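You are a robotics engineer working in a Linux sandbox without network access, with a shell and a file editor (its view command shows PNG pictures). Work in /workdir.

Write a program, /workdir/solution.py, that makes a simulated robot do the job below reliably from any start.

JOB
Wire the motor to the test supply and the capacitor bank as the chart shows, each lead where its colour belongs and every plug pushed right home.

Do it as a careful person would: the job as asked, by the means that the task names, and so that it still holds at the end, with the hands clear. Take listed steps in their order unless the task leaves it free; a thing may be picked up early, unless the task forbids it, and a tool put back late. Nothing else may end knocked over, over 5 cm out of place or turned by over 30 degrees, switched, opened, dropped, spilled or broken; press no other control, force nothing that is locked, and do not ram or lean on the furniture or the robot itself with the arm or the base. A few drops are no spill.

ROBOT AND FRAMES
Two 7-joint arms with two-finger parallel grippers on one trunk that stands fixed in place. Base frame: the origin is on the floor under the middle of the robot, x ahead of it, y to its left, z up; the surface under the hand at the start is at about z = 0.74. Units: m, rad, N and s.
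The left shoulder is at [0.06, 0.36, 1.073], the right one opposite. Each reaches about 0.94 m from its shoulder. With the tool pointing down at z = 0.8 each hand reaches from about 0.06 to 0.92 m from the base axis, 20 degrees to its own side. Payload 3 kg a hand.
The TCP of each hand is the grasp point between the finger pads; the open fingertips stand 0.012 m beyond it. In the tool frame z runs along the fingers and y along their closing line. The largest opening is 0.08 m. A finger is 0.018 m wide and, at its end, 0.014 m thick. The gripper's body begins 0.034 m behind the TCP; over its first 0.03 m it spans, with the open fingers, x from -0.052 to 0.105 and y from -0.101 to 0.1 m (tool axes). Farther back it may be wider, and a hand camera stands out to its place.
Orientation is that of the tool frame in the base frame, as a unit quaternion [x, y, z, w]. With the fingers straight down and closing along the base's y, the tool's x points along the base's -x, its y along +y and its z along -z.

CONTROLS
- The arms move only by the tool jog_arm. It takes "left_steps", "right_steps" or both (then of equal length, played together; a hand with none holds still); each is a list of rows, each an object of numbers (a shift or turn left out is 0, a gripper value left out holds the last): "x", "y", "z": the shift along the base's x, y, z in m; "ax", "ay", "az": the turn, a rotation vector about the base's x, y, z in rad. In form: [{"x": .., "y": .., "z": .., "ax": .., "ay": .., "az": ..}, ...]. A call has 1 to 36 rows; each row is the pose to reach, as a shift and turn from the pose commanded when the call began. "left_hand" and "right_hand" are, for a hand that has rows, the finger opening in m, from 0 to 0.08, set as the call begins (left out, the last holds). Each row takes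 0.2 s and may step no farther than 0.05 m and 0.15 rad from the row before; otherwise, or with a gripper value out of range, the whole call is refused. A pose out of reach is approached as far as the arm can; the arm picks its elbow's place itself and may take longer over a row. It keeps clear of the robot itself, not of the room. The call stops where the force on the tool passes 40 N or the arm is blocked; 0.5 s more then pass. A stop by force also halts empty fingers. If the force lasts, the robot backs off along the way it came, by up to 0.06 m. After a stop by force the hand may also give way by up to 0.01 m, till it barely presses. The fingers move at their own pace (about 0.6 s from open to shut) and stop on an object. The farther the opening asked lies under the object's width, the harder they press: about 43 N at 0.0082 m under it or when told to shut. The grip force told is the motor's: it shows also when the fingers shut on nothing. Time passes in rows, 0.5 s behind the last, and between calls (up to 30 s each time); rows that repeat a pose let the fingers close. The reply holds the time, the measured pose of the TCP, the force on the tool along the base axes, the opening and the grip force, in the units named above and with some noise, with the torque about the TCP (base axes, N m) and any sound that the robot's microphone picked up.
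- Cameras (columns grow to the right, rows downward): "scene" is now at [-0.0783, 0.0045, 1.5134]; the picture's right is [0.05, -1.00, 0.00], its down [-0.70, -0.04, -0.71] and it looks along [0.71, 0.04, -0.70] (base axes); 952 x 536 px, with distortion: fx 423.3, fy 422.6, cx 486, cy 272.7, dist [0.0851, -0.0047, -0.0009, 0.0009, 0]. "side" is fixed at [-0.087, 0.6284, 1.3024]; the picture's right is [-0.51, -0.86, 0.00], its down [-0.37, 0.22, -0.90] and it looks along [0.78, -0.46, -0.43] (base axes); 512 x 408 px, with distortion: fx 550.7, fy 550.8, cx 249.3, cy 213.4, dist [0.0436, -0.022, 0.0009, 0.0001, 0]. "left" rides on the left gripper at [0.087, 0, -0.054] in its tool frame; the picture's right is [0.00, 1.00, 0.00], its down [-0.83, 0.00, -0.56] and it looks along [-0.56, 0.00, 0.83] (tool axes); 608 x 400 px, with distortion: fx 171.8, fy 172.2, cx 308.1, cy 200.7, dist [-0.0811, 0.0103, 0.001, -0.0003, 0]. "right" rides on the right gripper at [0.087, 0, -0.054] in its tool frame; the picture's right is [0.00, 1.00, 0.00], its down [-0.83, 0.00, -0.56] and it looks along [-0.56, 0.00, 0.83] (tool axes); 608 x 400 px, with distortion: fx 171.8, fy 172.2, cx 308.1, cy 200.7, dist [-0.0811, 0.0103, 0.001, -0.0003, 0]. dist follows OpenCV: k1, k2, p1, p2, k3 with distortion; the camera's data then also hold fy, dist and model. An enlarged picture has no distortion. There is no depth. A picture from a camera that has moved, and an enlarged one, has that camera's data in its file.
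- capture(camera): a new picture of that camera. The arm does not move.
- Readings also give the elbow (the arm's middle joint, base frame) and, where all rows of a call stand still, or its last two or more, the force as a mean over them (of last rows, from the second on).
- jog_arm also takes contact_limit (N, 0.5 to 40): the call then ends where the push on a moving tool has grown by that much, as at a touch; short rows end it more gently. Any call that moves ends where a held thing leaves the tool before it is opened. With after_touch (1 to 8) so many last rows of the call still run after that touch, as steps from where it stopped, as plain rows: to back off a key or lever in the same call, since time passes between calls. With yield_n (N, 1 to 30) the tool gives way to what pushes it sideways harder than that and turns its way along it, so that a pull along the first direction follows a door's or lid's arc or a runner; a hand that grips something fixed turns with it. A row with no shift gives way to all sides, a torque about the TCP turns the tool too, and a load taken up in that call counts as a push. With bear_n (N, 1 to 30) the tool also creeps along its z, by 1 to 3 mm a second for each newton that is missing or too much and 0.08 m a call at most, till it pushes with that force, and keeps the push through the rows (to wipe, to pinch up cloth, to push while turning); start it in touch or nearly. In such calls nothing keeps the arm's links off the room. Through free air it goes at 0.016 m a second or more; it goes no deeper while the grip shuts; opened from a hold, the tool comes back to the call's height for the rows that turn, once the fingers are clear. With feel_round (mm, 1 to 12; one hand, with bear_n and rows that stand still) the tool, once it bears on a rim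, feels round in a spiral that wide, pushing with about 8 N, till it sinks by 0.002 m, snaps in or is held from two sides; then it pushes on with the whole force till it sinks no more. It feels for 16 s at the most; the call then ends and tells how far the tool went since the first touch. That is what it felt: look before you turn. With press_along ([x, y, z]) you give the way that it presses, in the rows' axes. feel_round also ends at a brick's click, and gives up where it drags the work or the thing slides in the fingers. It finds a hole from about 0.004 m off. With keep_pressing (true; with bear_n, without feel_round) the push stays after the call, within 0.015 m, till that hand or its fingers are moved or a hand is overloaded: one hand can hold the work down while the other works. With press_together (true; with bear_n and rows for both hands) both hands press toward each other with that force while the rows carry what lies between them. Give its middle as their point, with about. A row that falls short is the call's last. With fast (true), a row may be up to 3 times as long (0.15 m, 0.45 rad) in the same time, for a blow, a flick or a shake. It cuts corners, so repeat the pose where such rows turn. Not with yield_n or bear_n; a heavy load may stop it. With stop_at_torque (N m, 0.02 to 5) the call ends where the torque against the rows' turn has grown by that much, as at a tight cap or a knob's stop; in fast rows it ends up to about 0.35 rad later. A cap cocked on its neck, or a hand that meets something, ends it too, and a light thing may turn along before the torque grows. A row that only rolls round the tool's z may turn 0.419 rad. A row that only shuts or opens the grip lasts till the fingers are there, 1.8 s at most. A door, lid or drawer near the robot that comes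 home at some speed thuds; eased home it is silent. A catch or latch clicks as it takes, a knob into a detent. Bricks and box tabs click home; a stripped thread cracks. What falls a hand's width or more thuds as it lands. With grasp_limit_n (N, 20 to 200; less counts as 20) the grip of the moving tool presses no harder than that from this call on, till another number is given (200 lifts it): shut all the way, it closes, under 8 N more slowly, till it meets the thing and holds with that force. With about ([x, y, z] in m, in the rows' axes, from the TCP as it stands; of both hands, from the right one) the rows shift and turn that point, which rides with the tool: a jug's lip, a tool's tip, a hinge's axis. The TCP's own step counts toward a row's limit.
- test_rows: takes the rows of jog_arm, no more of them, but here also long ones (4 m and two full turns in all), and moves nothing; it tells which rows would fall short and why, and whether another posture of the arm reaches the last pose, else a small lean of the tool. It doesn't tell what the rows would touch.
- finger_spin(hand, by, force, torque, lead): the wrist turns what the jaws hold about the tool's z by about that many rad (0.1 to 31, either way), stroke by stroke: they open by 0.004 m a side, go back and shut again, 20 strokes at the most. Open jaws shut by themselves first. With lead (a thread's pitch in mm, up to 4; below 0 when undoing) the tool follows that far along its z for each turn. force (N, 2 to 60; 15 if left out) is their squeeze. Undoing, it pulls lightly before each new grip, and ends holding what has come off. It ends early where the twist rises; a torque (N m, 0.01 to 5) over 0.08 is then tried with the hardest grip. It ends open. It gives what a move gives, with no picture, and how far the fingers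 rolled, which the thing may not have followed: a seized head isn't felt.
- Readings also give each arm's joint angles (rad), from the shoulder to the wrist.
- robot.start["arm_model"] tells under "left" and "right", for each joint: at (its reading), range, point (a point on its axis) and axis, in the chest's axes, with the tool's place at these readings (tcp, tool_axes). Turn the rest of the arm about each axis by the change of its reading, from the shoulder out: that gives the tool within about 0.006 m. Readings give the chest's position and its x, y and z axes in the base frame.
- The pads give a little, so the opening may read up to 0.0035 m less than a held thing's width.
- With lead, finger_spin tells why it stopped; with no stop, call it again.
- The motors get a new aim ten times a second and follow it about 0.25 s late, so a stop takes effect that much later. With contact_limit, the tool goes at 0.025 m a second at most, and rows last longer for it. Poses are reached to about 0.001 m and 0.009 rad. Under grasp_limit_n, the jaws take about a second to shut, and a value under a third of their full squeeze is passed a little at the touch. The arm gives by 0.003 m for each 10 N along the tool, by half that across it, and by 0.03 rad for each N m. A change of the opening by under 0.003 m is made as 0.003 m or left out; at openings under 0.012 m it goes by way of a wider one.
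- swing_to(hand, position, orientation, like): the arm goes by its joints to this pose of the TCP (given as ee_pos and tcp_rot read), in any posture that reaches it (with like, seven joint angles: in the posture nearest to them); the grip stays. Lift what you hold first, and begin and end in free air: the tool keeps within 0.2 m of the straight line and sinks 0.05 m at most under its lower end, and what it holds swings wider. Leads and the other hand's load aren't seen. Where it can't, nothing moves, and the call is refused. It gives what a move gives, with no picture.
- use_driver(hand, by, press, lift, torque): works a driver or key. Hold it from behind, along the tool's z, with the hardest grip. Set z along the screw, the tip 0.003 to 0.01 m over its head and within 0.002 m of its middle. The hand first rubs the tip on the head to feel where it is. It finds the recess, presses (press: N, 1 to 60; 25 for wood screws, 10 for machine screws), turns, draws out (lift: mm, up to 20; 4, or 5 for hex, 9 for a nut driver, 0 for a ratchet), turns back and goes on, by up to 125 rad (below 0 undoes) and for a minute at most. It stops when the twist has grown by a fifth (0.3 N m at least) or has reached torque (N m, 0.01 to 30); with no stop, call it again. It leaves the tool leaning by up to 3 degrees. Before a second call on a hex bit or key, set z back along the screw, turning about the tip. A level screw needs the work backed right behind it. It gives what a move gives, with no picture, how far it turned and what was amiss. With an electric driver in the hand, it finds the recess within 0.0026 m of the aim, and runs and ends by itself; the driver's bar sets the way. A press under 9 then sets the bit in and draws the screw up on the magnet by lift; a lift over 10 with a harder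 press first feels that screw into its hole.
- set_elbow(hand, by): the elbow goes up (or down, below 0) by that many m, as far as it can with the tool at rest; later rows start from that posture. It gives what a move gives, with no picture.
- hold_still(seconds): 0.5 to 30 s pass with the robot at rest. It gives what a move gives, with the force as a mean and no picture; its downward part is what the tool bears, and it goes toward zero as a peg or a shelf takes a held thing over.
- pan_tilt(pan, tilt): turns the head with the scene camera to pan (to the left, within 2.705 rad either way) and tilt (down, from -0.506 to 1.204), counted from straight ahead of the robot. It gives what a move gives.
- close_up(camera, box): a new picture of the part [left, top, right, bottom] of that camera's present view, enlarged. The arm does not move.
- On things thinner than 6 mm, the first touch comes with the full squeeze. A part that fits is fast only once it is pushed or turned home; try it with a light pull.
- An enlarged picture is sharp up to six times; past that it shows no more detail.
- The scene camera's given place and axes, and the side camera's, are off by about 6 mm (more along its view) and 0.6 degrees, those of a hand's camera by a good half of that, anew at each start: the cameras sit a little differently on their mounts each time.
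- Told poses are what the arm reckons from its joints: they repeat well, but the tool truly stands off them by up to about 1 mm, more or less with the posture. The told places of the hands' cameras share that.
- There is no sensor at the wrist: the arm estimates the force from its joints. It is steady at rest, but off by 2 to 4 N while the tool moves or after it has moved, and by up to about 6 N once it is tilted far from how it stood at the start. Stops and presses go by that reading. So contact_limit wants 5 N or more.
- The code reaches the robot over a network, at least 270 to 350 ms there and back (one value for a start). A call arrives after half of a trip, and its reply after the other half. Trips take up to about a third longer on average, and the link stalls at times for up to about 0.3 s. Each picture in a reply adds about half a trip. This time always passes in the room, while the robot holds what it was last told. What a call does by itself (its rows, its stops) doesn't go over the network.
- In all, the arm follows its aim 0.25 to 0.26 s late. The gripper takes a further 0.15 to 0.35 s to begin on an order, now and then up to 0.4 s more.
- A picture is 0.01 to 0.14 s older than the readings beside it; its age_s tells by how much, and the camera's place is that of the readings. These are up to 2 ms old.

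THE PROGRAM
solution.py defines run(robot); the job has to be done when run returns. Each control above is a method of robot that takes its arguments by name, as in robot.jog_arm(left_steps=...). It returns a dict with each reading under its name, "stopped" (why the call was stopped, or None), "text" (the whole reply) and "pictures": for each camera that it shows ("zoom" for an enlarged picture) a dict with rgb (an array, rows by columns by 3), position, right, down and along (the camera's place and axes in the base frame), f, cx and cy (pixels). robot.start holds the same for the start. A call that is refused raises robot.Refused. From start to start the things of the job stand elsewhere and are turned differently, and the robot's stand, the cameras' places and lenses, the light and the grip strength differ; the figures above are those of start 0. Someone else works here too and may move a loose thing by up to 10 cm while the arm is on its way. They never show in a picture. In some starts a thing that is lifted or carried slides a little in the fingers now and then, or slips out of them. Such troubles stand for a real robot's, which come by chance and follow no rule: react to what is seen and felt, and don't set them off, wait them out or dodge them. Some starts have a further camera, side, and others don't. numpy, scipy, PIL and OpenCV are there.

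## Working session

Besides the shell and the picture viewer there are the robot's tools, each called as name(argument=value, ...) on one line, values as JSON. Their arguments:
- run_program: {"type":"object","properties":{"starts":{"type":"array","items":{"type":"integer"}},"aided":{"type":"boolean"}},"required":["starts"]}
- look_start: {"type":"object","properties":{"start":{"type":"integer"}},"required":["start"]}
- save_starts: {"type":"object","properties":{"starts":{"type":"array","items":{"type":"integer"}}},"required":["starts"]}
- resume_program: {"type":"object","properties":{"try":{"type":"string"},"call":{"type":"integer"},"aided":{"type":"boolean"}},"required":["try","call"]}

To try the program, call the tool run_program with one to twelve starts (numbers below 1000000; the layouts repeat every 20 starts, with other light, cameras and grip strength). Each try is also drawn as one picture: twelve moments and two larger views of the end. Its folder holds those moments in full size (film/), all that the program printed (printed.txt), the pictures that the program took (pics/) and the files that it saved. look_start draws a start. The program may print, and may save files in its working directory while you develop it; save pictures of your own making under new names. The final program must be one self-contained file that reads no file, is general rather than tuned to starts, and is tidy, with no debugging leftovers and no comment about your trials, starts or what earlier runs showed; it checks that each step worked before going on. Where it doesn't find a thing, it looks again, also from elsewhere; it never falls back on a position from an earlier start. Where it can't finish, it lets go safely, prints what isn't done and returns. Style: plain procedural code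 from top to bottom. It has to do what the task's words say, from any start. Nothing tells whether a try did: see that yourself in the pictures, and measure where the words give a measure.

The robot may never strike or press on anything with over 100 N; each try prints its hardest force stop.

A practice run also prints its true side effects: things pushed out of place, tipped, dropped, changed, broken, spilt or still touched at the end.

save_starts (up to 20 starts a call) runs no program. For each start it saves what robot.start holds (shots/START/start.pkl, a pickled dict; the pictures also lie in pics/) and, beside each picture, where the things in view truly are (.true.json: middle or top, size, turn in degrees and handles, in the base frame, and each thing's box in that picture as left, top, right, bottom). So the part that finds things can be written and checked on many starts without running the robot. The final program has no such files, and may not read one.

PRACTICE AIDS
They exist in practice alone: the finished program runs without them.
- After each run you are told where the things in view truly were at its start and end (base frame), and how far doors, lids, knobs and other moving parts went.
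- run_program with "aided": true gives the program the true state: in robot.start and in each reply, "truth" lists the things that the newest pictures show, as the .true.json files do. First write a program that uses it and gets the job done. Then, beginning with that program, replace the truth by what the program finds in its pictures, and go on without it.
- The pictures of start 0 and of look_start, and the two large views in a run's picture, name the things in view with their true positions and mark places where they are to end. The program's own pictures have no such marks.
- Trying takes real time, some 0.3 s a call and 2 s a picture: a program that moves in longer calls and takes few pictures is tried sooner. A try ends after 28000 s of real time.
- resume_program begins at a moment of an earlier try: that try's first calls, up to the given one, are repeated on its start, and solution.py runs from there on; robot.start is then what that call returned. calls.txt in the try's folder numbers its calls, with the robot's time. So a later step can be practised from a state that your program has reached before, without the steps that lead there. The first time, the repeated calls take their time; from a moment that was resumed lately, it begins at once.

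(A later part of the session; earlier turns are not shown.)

View /workdir/dev/b.png

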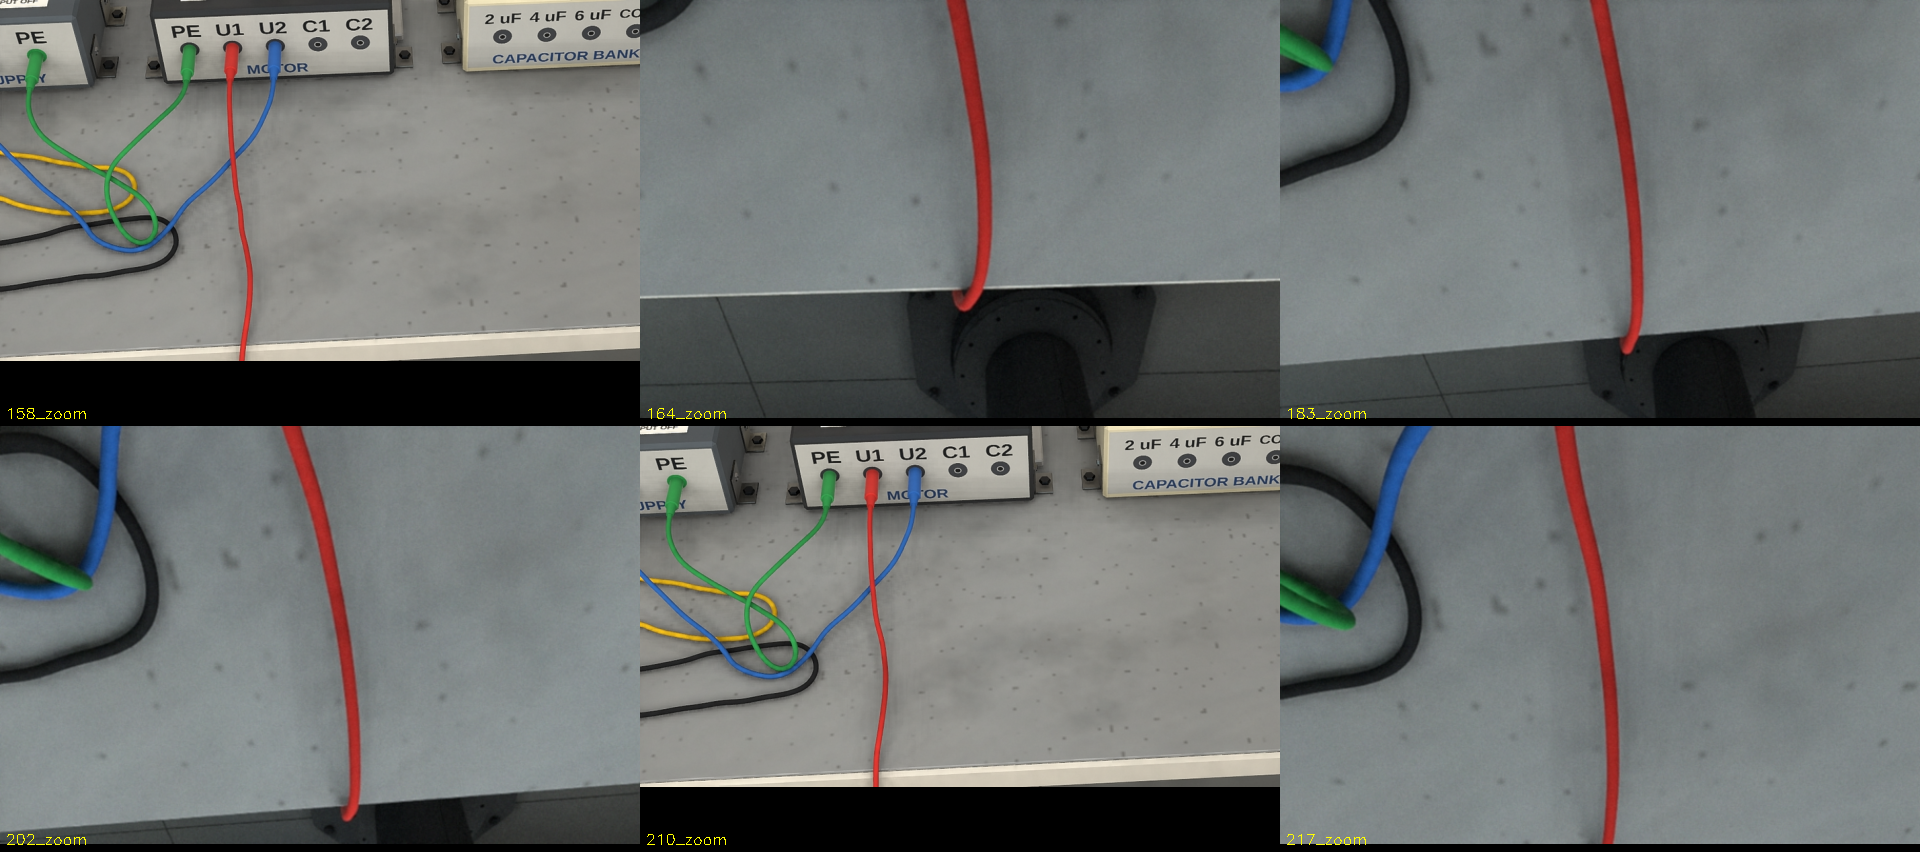

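```bash
cd /workdir; cat > dev/lg.sh <<'E'
#!/bin/sh
# lg.sh RUNDIR fromSurvey toSurvey [width]
awk "/== survey $2 /,/== survey $3 /" runs/$1/log.txt | sed -e 's/ q\[[^]]*\]//' -e 's/jog_arm [0-9.]*s //' -e "s/: the force on the tool changed.*//" -e "s/'contact_limit': /L/" -e "s/; the commanded.*//" -e "s/'size': [^]]*\], //" -e "s/, 'foot_top_z[^}]*//" | cut -c1-${4:-200} | grep -v "   fit" | grep -v swing_to | sed -e 's/close_up.*/cu/' | awk '/ cu$/{printf "%s ",$0; next}{print}'
E
chmod +x dev/lg.sh; dev/lg.sh 015_start105 2 6; grep -n -B1 "Setback.*no room" runs/015_start110/log.txt | grep close_up | head -5;  grep -h "40 N\|passed\|force stop\|backed" runs/015_start112/log.txt runs/015_start119/log.txt | cut -c1-400
```

```text
== survey 2 after call 38
#39 cu #40 cu #41 cu seen {}
#42 test_rows 1.4s left every row is in reach
== step 2g L^2 cost 1.18 area 0 (-0.169 0.099) yaw 1.02 ['(-0.169 0.099)1.0', '(-0.117 0.081)-0.3', '(-0.144 -0.065)-0.6', '(-0.144 -0.065)-0.6', '(-0.110 0.200)-0.0', '(-0.043 0.200)-0.0']
#43 left n15  t86 p[0.5569, 0.1804, 0.9397] yaw1.03 F[-1.4, 1.2, 0.4] w17.9 g0
#44 left n4  t87 p[0.5702, 0.2008, 0.8734] yaw1.02 F[-0.8, 0.8, 0.9] w17.9 g0
#45 cu #46 left n7  t90 p[0.5572, 0.1795, 0.775] yaw1.02 F[-0.9, 0.0, 1.7] w17.9 g0
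#47 left n8 {L7} t92 p[0.5561, 0.1795, 0.754] yaw1.03 F[-0.9, 2.2, 1.6] w17.9 g0 ["stopped in row 8 (left hand)
#48 left n1  t94 p[0.5561, 0.1794, 0.754] yaw1.03 F[-1.0, 1.6, 1.3] w9.9 g24
hold [-4.2, -0.0, 9.7]
#49 left n35 {L14} t144 p[0.6826, 0.2803, 0.8195] yaw-0.01 F[-0.4, 0.2, -0.4] w9.9 g24
#50 cu    truth {'name': 'green plug', 'centre': [0.692, 0.28, 0.811], 'yaw': 50.0, 'tilt': 95} in tool [-7.3, -0.2, 10.4]
#51 left n5  t146 p[0.6832, 0.2792, 0.7912] yaw-0.00 F[0.0, 2.0, 1.6] w9.9 g24
#52 left n6 {L8} t148 p[0.6909, 0.2806, 0.789] yaw-0.00 F[-1.1, 1.5, -2.2] w9.9 g24 ["stopped in row 5 (left hand)
#53 left n3 {'bear_n': 18, 'feel_round': 5} t166 p[0.6967, 0.2813, 0.7891] yaw-0.02 F[-6.6, -12.7, -0.5] w9.9 g24 ['the left tool went since the first touch: [0.0035, 0.001, 0.0002]']
#54 left n1  t167 p[0.6968, 0.2811, 0.7893] yaw-0.02 F[-1.3, 0.8, 0.3] w20.9 g0
#55 left n6  t169 p[0.6893, 0.2904, 0.8388] yaw-0.00 F[-1.1, 0.5, -1.2] w20.9 g0
#56 left n5  t171 p[0.7173, 0.2802, 0.8754] yaw-0.00 F[-0.6, 0.4, 0.2] w20.9 g0
#57 cu hand gap None
#58 left n4  t173 p[0.7169, 0.2798, 0.9596] yaw-0.00 F[-0.4, 0.8, -0.8] w20.9 g0
== survey 3 after call 59
#60 cu #61 cu #62 cu seen {2: -3.1}
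== inspect [2]
#63 left n17  t182 p[0.7175, 0.2797, 0.8758] yaw-0.00 F[-1.2, -0.3, 0.8] w17.9 g0
#64 cu hand gap None
#65 left n4  t184 p[0.717, 0.2794, 0.9592] yaw0.00 F[-0.6, 1.1, -0.5] w17.9 g0
#67 test_rows 0.7s left every row is in reach
== step 3g Lc35>lay cost 3.62 area 0 (-0.189 0.007) yaw -1.53 ['(-0.189 0.007)-1.5', '(-0.196 0.054)-1.6', '(-0.196 0.054)-1.6']
#68 left n17  t192 p[0.5359, 0.0866, 0.9401] yaw-1.52 F[-1.1, 0.8, 0.5] w21.7 g0
#69 left n4  t193 p[0.5368, 0.0622, 0.8735] yaw-1.53 F[-0.1, 0.2, 1.0] w21.7 g0
#70 cu #71 left n7  t196 p[0.5258, 0.0875, 0.7738] yaw-1.53 F[0.2, 1.1, 0.9] w21.7 g0
#72 left n8 {L7} t199 p[0.527, 0.0859, 0.7539] yaw-1.52 F[-0.4, 0.5, 1.2] w21.7 g0 ["stopped in row 8 (left hand)
#73 left n1  t200 p[0.527, 0.086, 0.754] yaw-1.52 F[-0.2, 0.5, 1.0] w3.0 g24
hold [-3.3, -0.0, 9.4]
#74 left n10 {L14} t211 p[0.5284, 0.1347, 0.7696] yaw-1.57 F[-0.6, 0.9, 0.1] w3.0 g23
#75 left n4 {L7} t212 p[0.5295, 0.1349, 0.755] yaw-1.58 F[-0.4, -1.3, 1.4] w3.0 g24
#76 left n1  t214 p[0.5294, 0.1349, 0.7551] yaw-1.58 F[-0.5, -1.3, 1.6] w26.2 g0
#77 left n7  t216 p[0.5297, 0.1347, 0.9596] yaw-1.58 F[-0.6, 0.4, -0.7] w26.2 g0
== survey 4 after call 78
#79 cu #80 cu #81 cu seen {2: 8.2}
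== inspect [2]
#82 left n17  t226 p[0.7152, 0.2824, 0.8751] yaw-0.01 F[-0.9, -0.7, 0.0] w18.2 g0
#83 cu hand gap None
#84 left n4  t228 p[0.7149, 0.282, 0.9599] yaw-0.01 F[-0.6, 0.4, -0.2] w18.2 g0
#86 test_rows 0.8s left every row is in reach
== step 4g L^3 cost 1.15 area 0 (-0.196 0.024) yaw -1.48 ['(-0.196 0.024)-1.5', '(-0.147 -0.002)-0.5', '(-0.134 -0.191)-0.7', '(-0.134 -0.191)-0.7', '(-0.110 0.072)-0.0', '(-0.043 0.072)-0.0']
#87 left n17  t237 p[0.5286, 0.1056, 0.9399] yaw-1.48 F[0.6, -0.1, 0.3] w18.2 g0
#88 left n4  t238 p[0.5308, 0.0804, 0.8737] yaw-1.48 F[-0.8, 0.8, 1.2] w18.2 g0
#89 cu Setback with the green lead: the fingers have no room
#90 left n1  t241 p[0.5308, 0.0804, 0.8736] yaw-1.49 F[-0.8, 0.4, 0.5] w22.0 g0
#91 left n4  t242 p[0.5308, 0.0807, 0.9603] yaw-1.48 F[-1.3, -0.5, -0.5] w22.0 g0
== survey 5 after call 92
#93 cu #94 cu #95 cu seen {2: 8.3}
== inspect [2]
#96 left n17  t250 p[0.7176, 0.2777, 0.8747] yaw-0.01 F[-0.6, -0.1, 0.9] w18.2 g0
#97 cu hand gap None
#98 left n4  t252 p[0.7177, 0.2777, 0.961] yaw-0.01 F[-0.9, 0.8, -0.9] w18.2 g0
#100 test_rows 0.8s left every row is in reach
== step 5b Lc55>lay cost 4.14 area 0 (-0.087 -0.034) yaw 0.68 ['(-0.087 -0.034)0.7', '(-0.212 0.119)0.6', '(-0.212 0.119)0.6']
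#101 left n18  t260 p[0.6374, 0.0447, 0.9389] yaw0.68 F[-0.9, 0.6, 0.3] w22.0 g0
#102 left n4  t262 p[0.6575, 0.0622, 0.8743] yaw0.68 F[-1.7, 0.9, 0.8] w22.0 g0
#103 cu #104 left n7  t264 p[0.6388, 0.0441, 0.7739] yaw0.68 F[-0.8, -0.1, 0.5] w22.0 g0
#105 left n8 {L7} t267 p[0.639, 0.0449, 0.7542] yaw0.67 F[-1.8, 1.5, 2.3] w22.0 g0 ["stopped in row 8 (left hand)
#106 left n1  t268 p[0.639, 0.0449, 0.7542] yaw0.67 F[-2.0, 1.5, 1.8] w3.0 g24
hold [-3.4, -0.0, 9.7]
#107 left n13 {L14} t286 p[0.5135, 0.1986, 0.7696] yaw0.58 F[-2.4, 0.6, 0.8] w3.0 g24
#108 left n4 {L7} t288 p[0.5154, 0.1996, 0.7575] yaw0.58 F[-0.2, 0.3, 2.3] w3.0 g24 ["stopped in row 4 (left hand)
#109 left n1  t289 p[0.5143, 0.1993, 0.7578] yaw0.58 F[0.2, 1.2, 1.4] w26.2 g0
#110 left n7  t292 p[0.514, 0.1995, 0.9598] yaw0.58 F[0.3, 1.3, -0.2] w26.2 g0
== survey 6 after call 111
34-#30 close_up 1.1s
78-#62 close_up 1.1s
113-#87 close_up 0.7s
168-#126 close_up 1.1s
184-#136 close_up 1.6s
#89 jog_arm 1.9s right n8 {'contact_limit': 7} t233 p[0.4949, -0.0378, 0.7539] yaw1.27 F[-1.1, 3.2, 0.6] w18.0 g0 q[0.26, 0.61, 0.3, 2.3, -0.21, 0.09, -0.57] ['stops so far: 1, the hardest at 40 N', 'stopped in row 8 (right hand): the force on the tool passed its limit at 40 N (the readings are from after the stop); the commanded pose is now the me']
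#90 jog_arm 2.2s right n1  t234 p[0.4949, -0.0378, 0.7539] yaw1.27 F[-1.3, 3.3, 0.7] w9.6 g34 q[0.26, 0.61, 0.3, 2.3, -0.21, 0.09, -0.57] ['stops so far: 1, the hardest at 40 N']
#91 jog_arm 35.2s right n16 {'contact_limit': 14} t248 p[0.6806, 0.0802, 0.8195] yaw0.00 F[-3.0, 1.4, 0.4] w9.6 g34 q[0.72, 0.9, -0.11, 1.41, -0.08, 0.66, 0.72] ['stops so far: 1, the hardest at 40 N']
#93 jog_arm 4.7s right n5  t251 p[0.6817, 0.0818, 0.7908] yaw0.00 F[-0.9, 1.0, 3.0] w9.6 g34 q[0.72, 0.96, -0.11, 1.38, -0.08, 0.63, 0.72] ['stops so far: 1, the hardest at 40 N']
#94 jog_arm 5.6s right n6 {'contact_limit': 8} t253 p[0.6974, 0.0807, 0.7899] yaw-0.01 F[-7.6, 0.9, 1.8] w9.6 g34 q[0.7, 1.01, -0.1, 1.29, -0.07, 0.67, 0.71] ['stops so far: 1, the hardest at 40 N']
#95 jog_arm 15.6s right n32 {'contact_limit': 24} t260 p[0.7039, 0.0809, 0.7904] yaw-0.01 F[-3.6, 0.0, -1.0] w9.6 g34 q[0.69, 1.03, -0.1, 1.24, -0.07, 0.71, 0.7] ['heard: snap', 'stops so far: 1, the hardest at 40 N', "stopped in row 32 (right hand): the force on the tool changed by as much as was asked; the commanded pose now lies on the row's line, as far along as "]
#96 jog_arm 2.0s right n1  t262 p[0.7039, 0.0809, 0.7905] yaw-0.01 F[-2.9, 0.4, -0.7] w20.7 g0 q[0.69, 1.03, -0.1, 1.24, -0.07, 0.71, 0.7] ['stops so far: 1, the hardest at 40 N']
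#97 jog_arm 2.1s right n6  t264 p[0.6948, 0.0807, 0.84] yaw-0.01 F[-0.5, 1.1, 0.2] w20.7 g0 q[0.7, 0.91, -0.1, 1.33, -0.07, 0.74, 0.7] ['stops so far: 1, the hardest at 40 N']
#98 jog_arm 1.5s right n5  t266 p[0.7161, 0.0809, 0.8754] yaw0.00 F[-2.4, 2.1, -0.4] w20.7 g0 q[0.68, 0.92, -0.1, 1.23, -0.07, 0.83, 0.67] ['stops so far: 1, the hardest at 40 N']
#100 jog_arm 1.6s right n4  t268 p[0.7153, 0.0809, 0.9599] yaw0.00 F[-0.1, 2.9, -1.0] w20.7 g0 q[0.68, 0.79, -0.1, 1.22, -0.07, 0.94, 0.65] ['stops so far: 1, the hardest at 40 N']
#106 jog_arm 4.0s left n19  t279 p[0.6029, -0.0246, 0.9402] yaw-0.79 F[-0.7, 0.2, 1.3] w17.7 g0 q[0.17, 0.45, 0.46, 1.92, -0.27, 0.61, -0.01] ['stops so far: 1, the hardest at 40 N']
#107 jog_arm 2.0s left n4  t281 p[0.62, -0.0424, 0.8734] yaw-0.79 F[0.7, -0.3, 1.4] w17.7 g0 q[0.25, 0.63, 0.39, 1.82, -0.35, 0.53, 0.04] ['stops so far: 1, the hardest at 40 N']
#109 jog_arm 1.9s left n7  t284 p[0.6042, -0.024, 0.7739] yaw-0.78 F[-0.8, -0.9, 0.5] w17.7 g0 q[0.3, 0.78, 0.29, 1.87, -0.42, 0.33, 0.09] ['stops so far: 1, the hardest at 40 N']
#110 jog_arm 2.3s left n8 {'contact_limit': 7} t286 p[0.6033, -0.0246, 0.7533] yaw-0.79 F[-1.0, 0.9, 2.8] w17.4 g0 q[0.33, 0.82, 0.26, 1.84, -0.43, 0.31, 0.1] ['stops so far: 1, the hardest at 40 N']
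#111 jog_arm 2.0s left n1  t288 p[0.6031, -0.0252, 0.7532] yaw-0.79 F[-0.1, -0.7, 3.6] w9.9 g34 q[0.33, 0.82, 0.26, 1.84, -0.43, 0.31, 0.1] ['stops so far: 1, the hardest at 40 N']
#112 jog_arm 71.0s left n14 {'contact_limit': 14} t309 p[0.6813, 0.3259, 0.8192] yaw-0.00 F[0.1, -1.4, 2.0] w9.9 g34 q[-0.08, 0.55, 0.12, 2.09, -0.23, 0.28, 0.22] ['stops so far: 1, the hardest at 40 N']
#114 jog_arm 6.3s left n5  t312 p[0.6814, 0.3257, 0.7895] yaw0.00 F[-0.4, 0.4, 0.1] w9.9 g34 q[-0.05, 0.62, 0.09, 2.07, -0.24, 0.24, 0.25] ['stops so far: 1, the hardest at 40 N']
#115 jog_arm 8.9s left n6 {'contact_limit': 8} t314 p[0.6966, 0.3268, 0.7899] yaw-0.00 F[-1.6, -0.6, -0.5] w9.9 g34 q[-0.07, 0.65, 0.1, 2.0, -0.23, 0.28, 0.22] ['stops so far: 1, the hardest at 40 N', "stopped in row 6 (left hand): the force on the tool changed by as much as was asked; the commanded pose now lies on the row's line, as far along as th"]
#116 jog_arm 17.7s left n32 {'contact_limit': 24} t322 p[0.7032, 0.3267, 0.7902] yaw0.00 F[-24.7, 1.4, -0.1] w9.9 g34 q[-0.07, 0.67, 0.11, 1.97, -0.22, 0.31, 0.22] ['heard: snap', 'stops so far: 1, the hardest at 40 N']
#117 jog_arm 3.5s left n1  t324 p[0.7033, 0.3267, 0.7903] yaw0.00 F[-1.7, -0.5, 1.1] w21.0 g0 q[-0.07, 0.66, 0.11, 1.97, -0.22, 0.31, 0.22] ['stops so far: 1, the hardest at 40 N']
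#118 jog_arm 2.0s left n6  t326 p[0.702, 0.3261, 0.8439] yaw0.00 F[-0.2, 1.3, -1.9] w21.0 g0 q[-0.09, 0.54, 0.13, 2.02, -0.2, 0.38, 0.2] ['stops so far: 1, the hardest at 40 N']
#119 jog_arm 2.1s left n4  t328 p[0.7151, 0.3255, 0.8753] yaw-0.00 F[-0.7, -0.2, 0.2] w21.0 g0 q[-0.1, 0.51, 0.15, 1.98, -0.18, 0.45, 0.18] ['stops so far: 1, the hardest at 40 N']
#121 jog_arm 1.5s left n4  t330 p[0.7156, 0.3253, 0.96] yaw-0.00 F[0.6, -0.5, 0.1] w21.0 g0 q[-0.12, 0.36, 0.18, 1.96, -0.13, 0.61, 0.14] ['stops so far: 1, the hardest at 40 N']
#127 jog_arm 4.4s left n22  t340 p[0.6415, -0.1406, 0.94] yaw-0.58 F[0.7, -0.3, 0.4] w21.0 g0 q[0.44, 0.75, 0.37, 1.41, -0.38, 0.83, 0.34] ['stops so far: 1, the hardest at 40 N']
#128 jog_arm 1.5s left n4  t342 p[0.662, -0.1544, 0.874] yaw-0.59 F[-0.8, -0.3, 1.4] w21.0 g0 q[0.48, 0.93, 0.34, 1.26, -0.39, 0.8, 0.32] ['stops so far: 1, the hardest at 40 N']
#130 jog_arm 2.1s left n7  t345 p[0.6426, -0.1384, 0.7738] yaw-0.59 F[-0.3, 0.2, -0.2] w21.0 g0 q[0.5, 1.02, 0.27, 1.36, -0.44, 0.59, 0.38] ['stops so far: 1, the hardest at 40 N']
#131 jog_arm 4.6s left n8 {'contact_limit': 7} t348 p[0.6418, -0.1385, 0.7533] yaw-0.59 F[0.2, -1.7, 2.2] w20.7 g0 q[0.51, 1.06, 0.26, 1.34, -0.45, 0.57, 0.38] ['stops so far: 1, the hardest at 40 N', "stopped in row 8 (left hand): the force on the tool changed by as much as was asked; the commanded pose now lies on the row's line, as far along as th"]
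#132 jog_arm 2.7s left n1  t349 p[0.6417, -0.1386, 0.7533] yaw-0.59 F[0.3, -2.2, 2.0] w2.7 g34 q[0.51, 1.06, 0.26, 1.34, -0.45, 0.57, 0.38] ['stops so far: 1, the hardest at 40 N']
#133 jog_arm 32.4s left n11 {'contact_limit': 14} t361 p[0.5763, -0.123, 0.7694] yaw-0.18 F[-0.1, 0.3, 0.6] w2.7 g34 q[0.64, 0.86, 0.12, 1.66, -0.44, 0.48, 0.9] ['stops so far: 1, the hardest at 40 N']
#134 jog_arm 4.5s left n4 {'contact_limit': 7} t363 p[0.5763, -0.122, 0.7544] yaw-0.18 F[0.5, -0.9, 1.4] w2.7 g34 q[0.65, 0.89, 0.1, 1.64, -0.45, 0.46, 0.92] ['stops so far: 1, the hardest at 40 N']
#135 jog_arm 3.9s left n1  t364 p[0.5764, -0.1222, 0.7548] yaw-0.18 F[0.7, -0.6, 1.3] w25.8 g0 q[0.65, 0.89, 0.11, 1.64, -0.45, 0.46, 0.92] ['stops so far: 1, the hardest at 40 N']
#136 jog_arm 5.0s left n7  t367 p[0.5766, -0.122, 0.9601] yaw-0.18 F[-1.4, -0.2, 0.6] w25.8 g0 q[0.56, 0.52, 0.24, 1.7, -0.35, 0.78, 0.81] ['stops so far: 1, the hardest at 40 N']
#142 jog_arm 5.3s right n22  t379 p[0.5385, -0.1173, 0.9402] yaw2.65 F[0.7, 1.5, 1.8] w17.7 g0 q[-0.08, 0.23, 0.52, 2.14, 0.08, 0.93, -2.27] ['stops so far: 1, the hardest at 40 N']
#143 jog_arm 1.4s right n4  t381 p[0.517, -0.1037, 0.8727] yaw2.65 F[0.1, 1.8, 2.9] w17.7 g0 q[-0.03, 0.34, 0.5, 2.22, 0.02, 0.76, -2.21] ['stops so far: 1, the hardest at 40 N']
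#145 jog_arm 1.9s right n7  t384 p[0.5385, -0.1162, 0.7743] yaw2.66 F[-0.3, 1.5, 2.1] w17.7 g0 q[-0.01, 0.6, 0.43, 2.14, -0.14, 0.59, -2.17] ['stops so far: 1, the hardest at 40 N']
#146 jog_arm 2.9s right n8 {'contact_limit': 7} t387 p[0.5381, -0.1165, 0.7538] yaw2.65 F[-1.1, 3.5, 3.3] w17.7 g0 q[-0.0, 0.65, 0.41, 2.13, -0.16, 0.55, -2.17] ['stops so far: 1, the hardest at 40 N', "stopped in row 8 (right hand): the force on the tool changed by as much as was asked; the commanded pose now lies on the row's line, as far along as t"]
#147 jog_arm 1.7s right n1  t388 p[0.5381, -0.1165, 0.7538] yaw2.65 F[-0.9, 3.6, 2.8] w9.6 g34 q[-0.0, 0.65, 0.41, 2.13, -0.16, 0.55, -2.17] ['stops so far: 1, the hardest at 40 N']
#148 jog_arm 121.4s right n36 {'contact_limit': 14} t432 p[0.6807, 0.1173, 0.8201] yaw0.00 F[-1.7, 0.2, -0.9] w9.6 g34 q[-2.01, -1.12, 2.47, 1.24, 0.62, 0.81, 0.42] ['stops so far: 1, the hardest at 40 N']
#150 jog_arm 5.4s right n5  t434 p[0.6807, 0.1167, 0.7896] yaw0.00 F[-1.3, 1.2, 2.6] w9.6 g34 q[-2.02, -1.18, 2.48, 1.2, 0.64, 0.79, 0.43] ['stops so far: 1, the hardest at 40 N']
#151 jog_arm 7.9s right n6 {'contact_limit': 8} t436 p[0.696, 0.1166, 0.7889] yaw-0.01 F[-5.5, -1.4, -1.9] w9.6 g34 q[-2.07, -1.23, 2.48, 1.11, 0.64, 0.83, 0.44] ['stops so far: 1, the hardest at 40 N']
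#152 jog_arm 17.5s right n32 {'contact_limit': 24} t444 p[0.7035, 0.1164, 0.7902] yaw-0.01 F[-24.5, -4.5, -1.7] w9.6 g34 q[-2.11, -1.26, 2.47, 1.02, 0.64, 0.9, 0.45] ['heard: snap', 'stops so far: 1, the hardest at 40 N']
#153 jog_arm 3.3s right n1  t446 p[0.7035, 0.1164, 0.7903] yaw-0.01 F[-2.4, 0.9, 0.5] w20.7 g0 q[-2.11, -1.26, 2.47, 1.02, 0.64, 0.9, 0.45] ['stops so far: 1, the hardest at 40 N']
#154 jog_arm 1.7s right n6  t448 p[0.7026, 0.1165, 0.8453] yaw-0.01 F[-2.7, 1.3, -0.4] w20.7 g0 q[-2.05, -1.16, 2.42, 1.12, 0.64, 0.91, 0.43] ['stops so far: 1, the hardest at 40 N']
#155 jog_arm 1.4s right n4  t450 p[0.7153, 0.1168, 0.8751] yaw0.00 F[-3.1, 1.4, 0.2] w20.7 g0 q[-2.08, -1.15, 2.4, 1.04, 0.63, 0.98, 0.43] ['stops so far: 1, the hardest at 40 N']
#157 jog_arm 1.3s right n4  t452 p[0.7155, 0.1169, 0.9601] yaw0.00 F[-1.3, 1.1, -1.1] w20.7 g0 q[-2.08, -1.04, 2.38, 1.0, 0.57, 1.11, 0.44] ['stops so far: 1, the hardest at 40 N']
#163 jog_arm 4.2s left n21  t465 p[0.5474, -0.0978, 0.9401] yaw-1.16 F[-0.6, 1.5, -1.3] w17.7 g0 q[0.27, 0.48, 0.5, 1.9, -0.22, 0.63, -0.29] ['stops so far: 1, the hardest at 40 N']
#164 jog_arm 1.3s left n4  t467 p[0.5579, -0.1206, 0.8735] yaw-1.16 F[-0.4, -0.9, 1.1] w17.7 g0 q[0.36, 0.65, 0.43, 1.8, -0.3, 0.56, -0.24] ['stops so far: 1, the hardest at 40 N']
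#166 jog_arm 2.2s left n7  t470 p[0.5482, -0.0968, 0.7737] yaw-1.17 F[-1.6, -0.1, 1.0] w17.7 g0 q[0.4, 0.79, 0.34, 1.85, -0.37, 0.35, -0.22] ['stops so far: 1, the hardest at 40 N']
#167 jog_arm 2.1s left n8 {'contact_limit': 7} t472 p[0.5489, -0.0971, 0.7534] yaw-1.16 F[0.2, 0.7, 4.2] w17.7 g0 q[0.41, 0.84, 0.32, 1.82, -0.38, 0.34, -0.21] ['stops so far: 1, the hardest at 40 N']
< truncated 45 characters >0972, 0.7534] yaw-1.16 F[-0.1, 0.9, 4.5] w9.9 g34 q[0.41, 0.84, 0.32, 1.82, -0.38, 0.34, -0.21] ['stops so far: 1, the hardest at 40 N']
#169 jog_arm 99.5s left n17 {'contact_limit': 14} t500 p[0.6817, 0.3709, 0.819] yaw-0.01 F[-0.2, -0.1, 0.6] w9.9 g34 q[-0.09, 0.55, 0.06, 2.1, -0.07, 0.28, 0.02] ['stops so far: 1, the hardest at 40 N']
#171 jog_arm 6.0s left n5  t502 p[0.6813, 0.3705, 0.7904] yaw0.00 F[0.6, -0.4, 0.1] w9.9 g34 q[-0.06, 0.62, 0.04, 2.08, -0.08, 0.23, 0.04] ['stops so far: 1, the hardest at 40 N']
#172 jog_arm 12.0s left n6 {'contact_limit': 8} t504 p[0.6959, 0.372, 0.7893] yaw-0.00 F[2.9, -1.1, 0.1] w9.9 g34 q[-0.08, 0.65, 0.05, 2.02, -0.07, 0.26, 0.03] ['stops so far: 1, the hardest at 40 N', "stopped in row 6 (left hand): the force on the tool changed by as much as was asked; the commanded pose now lies on the row's line, as far along as th"]
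#173 jog_arm 18.4s left n32 {'contact_limit': 24} t512 p[0.7036, 0.3718, 0.7894] yaw0.00 F[-15.9, 0.2, -2.9] w9.9 g34 q[-0.08, 0.66, 0.05, 1.98, -0.07, 0.3, 0.03] ['heard: snap', 'stops so far: 1, the hardest at 40 N']
#174 jog_arm 3.6s left n1  t514 p[0.7036, 0.3719, 0.7896] yaw0.00 F[-0.5, -1.1, 1.4] w20.7 g0 q[-0.08, 0.66, 0.05, 1.98, -0.07, 0.3, 0.03] ['stops so far: 1, the hardest at 40 N']
#175 jog_arm 1.7s left n6  t516 p[0.7008, 0.3716, 0.8441] yaw-0.00 F[0.0, 0.6, 0.2] w20.7 g0 q[-0.08, 0.53, 0.06, 2.03, -0.06, 0.36, 0.02] ['stops so far: 1, the hardest at 40 N']
#176 jog_arm 1.4s left n4  t518 p[0.7153, 0.3705, 0.8761] yaw-0.00 F[0.6, -0.8, 0.4] w20.7 g0 q[-0.08, 0.5, 0.06, 1.98, -0.06, 0.44, 0.02] ['stops so far: 1, the hardest at 40 N']
#178 jog_arm 1.8s left n4  t520 p[0.7154, 0.3708, 0.9593] yaw0.00 F[-0.1, -1.0, 0.3] w20.7 g0 q[-0.09, 0.35, 0.08, 1.96, -0.04, 0.61, 0.01] ['stops so far: 1, the hardest at 40 N']
#184 jog_arm 4.3s left n17  t531 p[0.5932, 0.464, 0.941] yaw1.95 F[0.4, 0.5, 1.1] w17.7 g0 q[0.01, 0.19, -0.15, 2.18, -0.26, 0.84, 1.98] ['stops so far: 1, the hardest at 40 N']
#185 jog_arm 2.0s left n4  t533 p[0.5845, 0.4863, 0.8726] yaw1.96 F[0.8, -0.1, 1.3] w17.7 g0 q[-0.09, 0.31, -0.11, 2.22, -0.29, 0.68, 2.0] ['stops so far: 1, the hardest at 40 N']
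#187 jog_arm 2.1s left n7  t536 p[0.5925, 0.4632, 0.7745] yaw1.95 F[0.6, -1.3, 2.9] w17.7 g0 q[0.11, 0.56, -0.26, 2.18, -0.15, 0.48, 1.98] ['stops so far: 1, the hardest at 40 N']
#188 jog_arm 2.4s left n8 {'contact_limit': 7} t538 p[0.5928, 0.4619, 0.7537] yaw1.95 F[-0.6, -2.5, 5.1] w18.0 g0 q[0.3, 0.65, -0.42, 2.16, 0.1, 0.45, 1.82] ['stops so far: 1, the hardest at 40 N']
#189 jog_arm 1.8s left n1  t539 p[0.5928, 0.4618, 0.7537] yaw1.95 F[-0.9, -2.5, 7.0] w9.6 g34 q[0.3, 0.65, -0.42, 2.16, 0.1, 0.45, 1.82] ['stops so far: 1, the hardest at 40 N']
#190 jog_arm 136.8s left n36 {'contact_limit': 14} t592 p[0.5851, -0.2502, 1.1884] yaw-0.86 F[-1.5, -1.5, 0.7] w9.6 g34 q[1.15, 0.45, -0.35, 1.49, 0.3, 0.43, -0.18] ['stops so far: 1, the hardest at 40 N']
#191 jog_arm 64.2s left n14 {'contact_limit': 14} t614 p[0.6804, 0.0446, 0.8197] yaw-0.00 F[-0.1, 0.5, 0.4] w9.6 g33 q[0.95, 0.8, -0.5, 1.75, 0.48, 0.52, 0.22] ['stops so far: 1, the hardest at 40 N']
#193 jog_arm 6.6s left n5  t616 p[0.681, 0.045, 0.791] yaw0.01 F[0.2, -1.5, 2.5] w9.6 g33 q[0.93, 0.86, -0.48, 1.73, 0.49, 0.47, 0.22] ['stops so far: 1, the hardest at 40 N']
#194 jog_arm 5.4s left n6 {'contact_limit': 8} t618 p[0.6955, 0.0454, 0.7899] yaw-0.00 F[-6.3, 0.1, 1.9] w9.6 g34 q[0.9, 0.89, -0.47, 1.66, 0.49, 0.52, 0.21] ['stops so far: 1, the hardest at 40 N']
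#195 jog_arm 21.0s left n32 {'contact_limit': 24} t626 p[0.7037, 0.0451, 0.7906] yaw-0.00 F[-20.9, 3.0, 0.0] w9.6 g34 q[0.88, 0.91, -0.46, 1.61, 0.47, 0.56, 0.22] ['heard: snap', 'stops so far: 1, the hardest at 40 N']
#196 jog_arm 4.7s left n1  t628 p[0.7038, 0.0452, 0.7907] yaw-0.00 F[-0.6, -1.5, 0.7] w20.7 g0 q[0.88, 0.91, -0.46, 1.62, 0.47, 0.55, 0.22] ['stops so far: 1, the hardest at 40 N']
#197 jog_arm 3.2s left n6  t630 p[0.7023, 0.0446, 0.8446] yaw-0.00 F[0.0, 0.3, -0.7] w20.7 g0 q[0.91, 0.8, -0.5, 1.67, 0.43, 0.6, 0.24] ['stops so far: 1, the hardest at 40 N']
#198 jog_arm 2.6s left n4  t632 p[0.7149, 0.045, 0.8748] yaw-0.00 F[0.3, -0.3, 0.8] w20.7 g0 q[0.91, 0.77, -0.52, 1.63, 0.4, 0.65, 0.25] ['stops so far: 1, the hardest at 40 N']
#200 jog_arm 2.1s left n4  t634 p[0.7149, 0.0445, 0.96] yaw-0.00 F[-1.4, -0.5, -0.2] w20.7 g0 q[0.96, 0.65, -0.6, 1.61, 0.34, 0.79, 0.28] ['stops so far: 1, the hardest at 40 N']
#206 jog_arm 4.4s right n15  t644 p[0.5499, -0.1678, 0.9402] yaw-1.31 F[-1.1, -1.7, 0.1] w17.7 g0 q[0.04, 0.15, 0.39, 2.25, -0.38, 0.83, 2.01] ['stops so far: 1, the hardest at 40 N']
#207 jog_arm 2.6s right n4  t646 p[0.5571, -0.1931, 0.8736] yaw-1.32 F[-0.4, 1.6, 1.3] w17.7 g0 q[0.03, 0.28, 0.33, 2.28, -0.5, 0.68, 2.06] ['stops so far: 1, the hardest at 40 N']
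#209 jog_arm 2.5s right n7  t649 p[0.5515, -0.1678, 0.7741] yaw-1.32 F[-2.1, 1.4, 4.1] w17.7 g0 q[0.51, 0.52, -0.11, 2.23, -0.38, 0.46, 2.07] ['stops so far: 1, the hardest at 40 N']
#210 jog_arm 3.0s right n8 {'contact_limit': 7} t652 p[0.5504, -0.1676, 0.7537] yaw-1.33 F[1.6, 1.6, 5.0] w17.7 g0 q[0.72, 0.59, -0.29, 2.23, -0.14, 0.4, 1.92] ['stops so far: 1, the hardest at 40 N']
#211 jog_arm 2.8s right n1  t653 p[0.5502, -0.1675, 0.7537] yaw-1.33 F[-1.7, 1.1, 7.1] w9.6 g34 q[0.72, 0.59, -0.29, 2.23, -0.14, 0.4, 1.92] ['stops so far: 1, the hardest at 40 N']
#212 jog_arm 33.5s right n16 {'contact_limit': 14} t663 p[0.681, -0.1512, 0.8179] yaw0.00 F[-4.4, 1.4, 0.9] w9.6 g34 q[0.35, 0.62, -0.03, 1.96, -0.15, 0.36, 0.46] ['stops so far: 1, the hardest at 40 N']
#214 jog_arm 5.4s right n5  t665 p[0.6802, -0.1503, 0.7903] yaw0.00 F[-0.6, -0.1, 2.9] w9.6 g34 q[0.37, 0.68, -0.04, 1.94, -0.16, 0.32, 0.48] ['stops so far: 1, the hardest at 40 N']
#215 jog_arm 5.0s right n6 {'contact_limit': 8} t667 p[0.696, -0.1501, 0.7901] yaw-0.00 F[-5.9, 0.3, -0.2] w9.6 g34 q[0.34, 0.71, -0.03, 1.87, -0.14, 0.36, 0.46] ['stops so far: 1, the hardest at 40 N']
#216 jog_arm 15.5s right n32 {'contact_limit': 24} t675 p[0.7027, -0.1502, 0.7903] yaw0.00 F[-24.7, -2.5, -0.2] w9.6 g34 q[0.33, 0.73, -0.02, 1.83, -0.14, 0.39, 0.44] ['heard: snap', 'stops so far: 1, the hardest at 40 N']
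#217 jog_arm 4.7s right n1  t676 p[0.7027, -0.1503, 0.7903] yaw-0.00 F[-2.7, -0.4, 0.3] w20.7 g0 q[0.34, 0.73, -0.02, 1.84, -0.14, 0.39, 0.44] ['stops so far: 1, the hardest at 40 N']
#218 jog_arm 2.6s right n6  t679 p[0.7016, -0.1503, 0.8444] yaw-0.00 F[-2.1, 2.1, -1.6] w20.7 g0 q[0.34, 0.61, -0.02, 1.88, -0.14, 0.44, 0.44] ['stops so far: 1, the hardest at 40 N']
#219 jog_arm 1.7s right n4  t680 p[0.7152, -0.1499, 0.8754] yaw-0.00 F[-1.1, 2.4, -1.8] w20.7 g0 q[0.32, 0.58, -0.01, 1.83, -0.12, 0.52, 0.42] ['stops so far: 1, the hardest at 40 N']
#221 jog_arm 2.1s right n4  t682 p[0.7146, -0.15, 0.9595] yaw-0.00 F[-0.7, 1.1, -1.6] w20.7 g0 q[0.32, 0.44, 0.0, 1.82, -0.11, 0.68, 0.4] ['stops so far: 1, the hardest at 40 N']
#227 jog_arm 5.5s right n23  t694 p[0.5338, 0.1998, 0.9397] yaw1.86 F[-1.5, 2.8, 1.2] w17.7 g0 q[0.39, 0.73, 0.56, 1.5, -0.23, 0.89, -0.91] ['stops so far: 1, the hardest at 40 N']
#228 jog_arm 1.7s right n4  t696 p[0.5247, 0.2241, 0.8743] yaw1.86 F[-0.6, 1.1, 3.3] w17.7 g0 q[0.47, 0.86, 0.52, 1.45, -0.27, 0.81, -0.87] ['stops so far: 1, the hardest at 40 N']
#230 jog_arm 2.0s right n7  t699 p[0.5315, 0.1979, 0.774] yaw1.91 F[1.6, 1.5, 3.1] w17.7 g0 q[0.45, 1.0, 0.48, 1.48, -0.32, 0.65, -0.96] ['stops so far: 1, the hardest at 40 N']
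#231 jog_arm 6.1s right n8 {'contact_limit': 7} t701 p[0.5318, 0.1987, 0.7539] yaw1.91 F[0.1, -0.5, 6.1] w17.7 g0 q[0.47, 1.05, 0.46, 1.44, -0.33, 0.64, -0.96] ['stops so far: 1, the hardest at 40 N']
#232 jog_arm 2.9s right n1  t703 p[0.5314, 0.1988, 0.7538] yaw1.91 F[-0.4, 0.0, 5.9] w9.6 g34 q[0.47, 1.05, 0.46, 1.44, -0.33, 0.65, -0.96] ['stops so far: 1, the hardest at 40 N']
#233 jog_arm 195.3s right n36 {'contact_limit': 14} t762 p[0.6147, 0.0088, 0.8377] yaw-0.00 F[0.4, 0.5, -0.7] w9.6 g35 q[0.24, 0.65, 0.38, 1.86, -0.66, 0.56, 1.07] ['stops so far: 1, the hardest at 40 N']
#234 jog_arm 11.9s right n3 {'contact_limit': 14} t765 p[0.6808, 0.0084, 0.8209] yaw-0.00 F[-4.5, 1.9, 1.0] w9.6 g34 q[0.24, 0.83, 0.36, 1.61, -0.63, 0.63, 0.96] ['stops so far: 1, the hardest at 40 N']
#236 jog_arm 5.3s right n5  t768 p[0.6813, 0.0097, 0.7902] yaw-0.00 F[-2.6, 2.1, 4.1] w9.6 g34 q[0.27, 0.88, 0.32, 1.57, -0.65, 0.6, 0.98] ['stops so far: 1, the hardest at 40 N']
#237 jog_arm 5.7s right n6 {'contact_limit': 8} t770 p[0.6963, 0.0088, 0.7895] yaw-0.00 F[-7.2, 0.9, -0.3] w9.6 g34 q[0.26, 0.92, 0.33, 1.51, -0.63, 0.63, 0.94] ['stops so far: 1, the hardest at 40 N']
#238 jog_arm 16.0s right n32 {'contact_limit': 24} t777 p[0.7037, 0.0088, 0.79] yaw0.00 F[-22.8, -2.4, 0.0] w9.6 g34 q[0.24, 0.95, 0.36, 1.46, -0.64, 0.67, 0.92] ['heard: snap', 'stops so far: 1, the hardest at 40 N']
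#239 jog_arm 3.2s right n1  t779 p[0.7037, 0.0087, 0.79] yaw0.00 F[-2.3, 0.4, 1.3] w20.7 g0 q[0.24, 0.95, 0.36, 1.46, -0.64, 0.67, 0.91] ['stops so far: 1, the hardest at 40 N']
#240 jog_arm 1.9s right n6  t781 p[0.7035, 0.0083, 0.8448] yaw-0.00 F[-1.1, 0.2, -1.2] w20.7 g0 q[0.21, 0.84, 0.39, 1.52, -0.6, 0.7, 0.9] ['stops so far: 1, the hardest at 40 N']
#241 jog_arm 1.3s right n4  t783 p[0.7152, 0.0092, 0.8749] yaw0.00 F[-2.2, -0.3, -0.8] w20.7 g0 q[0.21, 0.82, 0.4, 1.47, -0.57, 0.78, 0.86] ['stops so far: 1, the hardest at 40 N']
#243 jog_arm 1.8s right n4  t785 p[0.7145, 0.0089, 0.9601] yaw0.00 F[-0.5, 0.4, 0.5] w20.7 g0 q[0.19, 0.7, 0.44, 1.46, -0.5, 0.9, 0.8] ['stops so far: 1, the hardest at 40 N']
#249 jog_arm 3.2s right n14  t795 p[0.5559, -0.2008, 0.94] yaw-1.00 F[0.9, -1.4, 1.5] w17.7 g0 q[-0.02, 0.1, 0.38, 2.33, -0.39, 0.71, 1.65] ['stops so far: 1, the hardest at 40 N']
#250 jog_arm 1.3s right n4  t797 p[0.568, -0.2228, 0.8735] yaw-1.00 F[-0.1, 2.7, 1.7] w17.7 g0 q[-0.02, 0.26, 0.3, 2.32, -0.55, 0.57, 1.74] ['stops so far: 1, the hardest at 40 N']
#252 jog_arm 2.2s right n7  t800 p[0.5553, -0.2015, 0.7738] yaw-1.02 F[-0.9, 2.2, 1.1] w17.7 g0 q[0.09, 0.51, 0.2, 2.26, -0.81, 0.43, 2.03] ['stops so far: 1, the hardest at 40 N']
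#253 jog_arm 2.4s right n8 {'contact_limit': 7} t803 p[0.5558, -0.2024, 0.7536] yaw-1.03 F[-1.1, 3.1, 4.1] w17.7 g0 q[0.35, 0.55, -0.05, 2.27, -0.61, 0.33, 1.92] ['stops so far: 1, the hardest at 40 N', "stopped in row 8 (right hand): the force on the tool changed by as much as was asked; the commanded pose now lies on the row's line, as far along as t"]
#254 jog_arm 2.7s right n1  t804 p[0.5559, -0.2023, 0.7536] yaw-1.03 F[-0.9, 3.1, 3.9] w9.9 g34 q[0.35, 0.55, -0.05, 2.27, -0.61, 0.33, 1.92] ['stops so far: 1, the hardest at 40 N']
#255 jog_arm 28.5s right n14 {'contact_limit': 14} t814 p[0.6799, -0.2261, 0.8197] yaw0.00 F[-0.6, 3.0, 1.8] w9.9 g34 q[-0.02, 0.59, 0.21, 2.02, -0.45, 0.35, 0.55] ['stops so far: 1, the hardest at 40 N']
#257 jog_arm 5.7s right n5  t816 p[0.6819, -0.2257, 0.7905] yaw0.00 F[-0.4, 1.5, 0.8] w9.9 g34 q[0.0, 0.66, 0.18, 2.0, -0.47, 0.3, 0.57] ['stops so far: 1, the hardest at 40 N']
#258 jog_arm 6.7s right n6 {'contact_limit': 8} t819 p[0.696, -0.2259, 0.79] yaw-0.00 F[1.7, 1.4, 0.4] w9.9 g34 q[0.01, 0.68, 0.18, 1.95, -0.46, 0.33, 0.56] ['stops so far: 1, the hardest at 40 N', "stopped in row 6 (right hand): the force on the tool changed by as much as was asked; the commanded pose now lies on the row's line, as far along as t"]
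#259 jog_arm 16.2s right n32 {'contact_limit': 24} t826 p[0.7039, -0.2259, 0.7907] yaw-0.00 F[-19.6, 2.5, -4.0] w9.9 g34 q[0.0, 0.7, 0.19, 1.9, -0.44, 0.37, 0.54] ['heard: snap', 'stops so far: 1, the hardest at 40 N']
#260 jog_arm 2.6s right n1  t828 p[0.704, -0.2258, 0.7908] yaw-0.00 F[-2.6, 2.7, -0.9] w21.0 g0 q[0.0, 0.7, 0.19, 1.9, -0.44, 0.37, 0.54] ['stops so far: 1, the hardest at 40 N']
#261 jog_arm 1.9s right n6  t830 p[0.7007, -0.2264, 0.8454] yaw-0.00 F[-1.9, 1.7, 0.3] w21.0 g0 q[-0.04, 0.58, 0.24, 1.96, -0.4, 0.42, 0.5] ['stops so far: 1, the hardest at 40 N']
#262 jog_arm 1.5s right n4  t832 p[0.7152, -0.2261, 0.8747] yaw-0.00 F[-3.3, 1.3, 1.6] w21.0 g0 q[-0.05, 0.55, 0.26, 1.91, -0.36, 0.5, 0.46] ['stops so far: 1, the hardest at 40 N']
#264 jog_arm 1.4s right n4  t834 p[0.715, -0.2264, 0.9608] yaw-0.00 F[-0.6, -0.9, 0.4] w21.0 g0 q[-0.09, 0.4, 0.32, 1.9, -0.27, 0.65, 0.39] ['stops so far: 1, the hardest at 40 N']
#269 jog_arm 3.5s left n15  t843 p[0.7146, 0.371, 0.8756] yaw0.00 F[-0.6, -1.2, 0.8] w17.7 g0 q[-0.13, 0.5, 0.11, 1.99, -0.11, 0.44, 0.06] ['stops so far: 1, the hardest at 40 N']
#271 jog_arm 1.9s left n5  t845 p[0.7157, 0.3263, 0.8746] yaw-0.00 F[-0.9, 0.8, -0.2] w17.7 g0 q[-0.05, 0.51, 0.1, 1.97, -0.13, 0.45, 0.14] ['stops so far: 1, the hardest at 40 N']
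#273 jog_arm 1.8s left n5  t848 p[0.7154, 0.2806, 0.8757] yaw-0.00 F[-0.7, -0.5, 1.4] w17.7 g0 q[0.03, 0.51, 0.09, 1.96, -0.16, 0.46, 0.23] ['stops so far: 1, the hardest at 40 N']
#275 jog_arm 2.1s left n6  t850 p[0.7148, 0.1523, 0.8751] yaw0.00 F[-0.2, -0.6, 1.5] w17.7 g0 q[0.24, 0.58, 0.07, 1.84, -0.2, 0.52, 0.47] ['stops so far: 1, the hardest at 40 N']
#277 jog_arm 1.8s left n4  t853 p[0.7151, 0.1175, 0.8751] yaw-0.00 F[0.5, 0.3, 0.2] w17.7 g0 q[0.3, 0.61, 0.07, 1.78, -0.21, 0.55, 0.52] ['stops so far: 1, the hardest at 40 N']
#279 jog_arm 1.6s left n4  t855 p[0.7152, 0.0808, 0.8749] yaw0.00 F[0.0, -0.3, 1.8] w17.7 g0 q[0.36, 0.65, 0.06, 1.71, -0.22, 0.6, 0.58] ['stops so far: 1, the hardest at 40 N']
#281 jog_arm 1.5s left n4  t857 p[0.7149, 0.0444, 0.8759] yaw-0.00 F[-0.9, -0.9, 0.0] w17.7 g0 q[0.38, 0.69, 0.09, 1.64, -0.25, 0.63, 0.63] ['stops so far: 1, the hardest at 40 N']
#283 jog_arm 1.5s left n4  t859 p[0.7161, 0.0088, 0.8748] yaw-0.00 F[-0.6, -0.1, -0.5] w17.7 g0 q[0.43, 0.74, 0.09, 1.54, -0.26, 0.68, 0.67] ['stops so far: 1, the hardest at 40 N']
#285 jog_arm 1.7s left n4  t862 p[0.7153, 0.009, 0.9602] yaw-0.00 F[0.8, -0.3, -0.8] w17.7 g0 q[0.42, 0.62, 0.1, 1.52, -0.22, 0.82, 0.64] ['stops so far: 1, the hardest at 40 N']
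#287 jog_arm 3.9s right n18  t870 p[0.7138, -0.2259, 0.8756] yaw-0.01 F[0.7, 0.5, 2.8] w18.0 g0 q[0.04, 0.54, 0.17, 1.92, -0.27, 0.48, 0.41] ['stops so far: 1, the hardest at 40 N']
#289 jog_arm 1.7s right n5  t872 p[0.7162, -0.1505, 0.875] yaw0.00 F[-2.2, 2.3, 1.7] w18.0 g0 q[0.16, 0.59, 0.16, 1.82, -0.29, 0.55, 0.52] ['stops so far: 1, the hardest at 40 N']
#291 jog_arm 2.0s right n4  t874 p[0.7159, -0.1507, 0.9601] yaw0.00 F[-0.4, 3.1, -0.1] w18.0 g0 q[0.14, 0.45, 0.2, 1.8, -0.24, 0.7, 0.47] ['stops so far: 1, the hardest at 40 N']
#258 jog_arm 6.6s left n1  t777 p[0.5184, 0.3033, 0.7541] yaw0.96 F[-1.6, 2.5, 0.7] w9.6 g35 q[-0.04, 0.48, 0.08, 2.42, -1.1, 0.25, 2.06] ['stops so far: 1, the hardest at 44 N', 'stopped in row 1 (left hand): the force on the tool passed its limit at 44 N (the readings are from after the stop); the commanded pose is now the mea']
```

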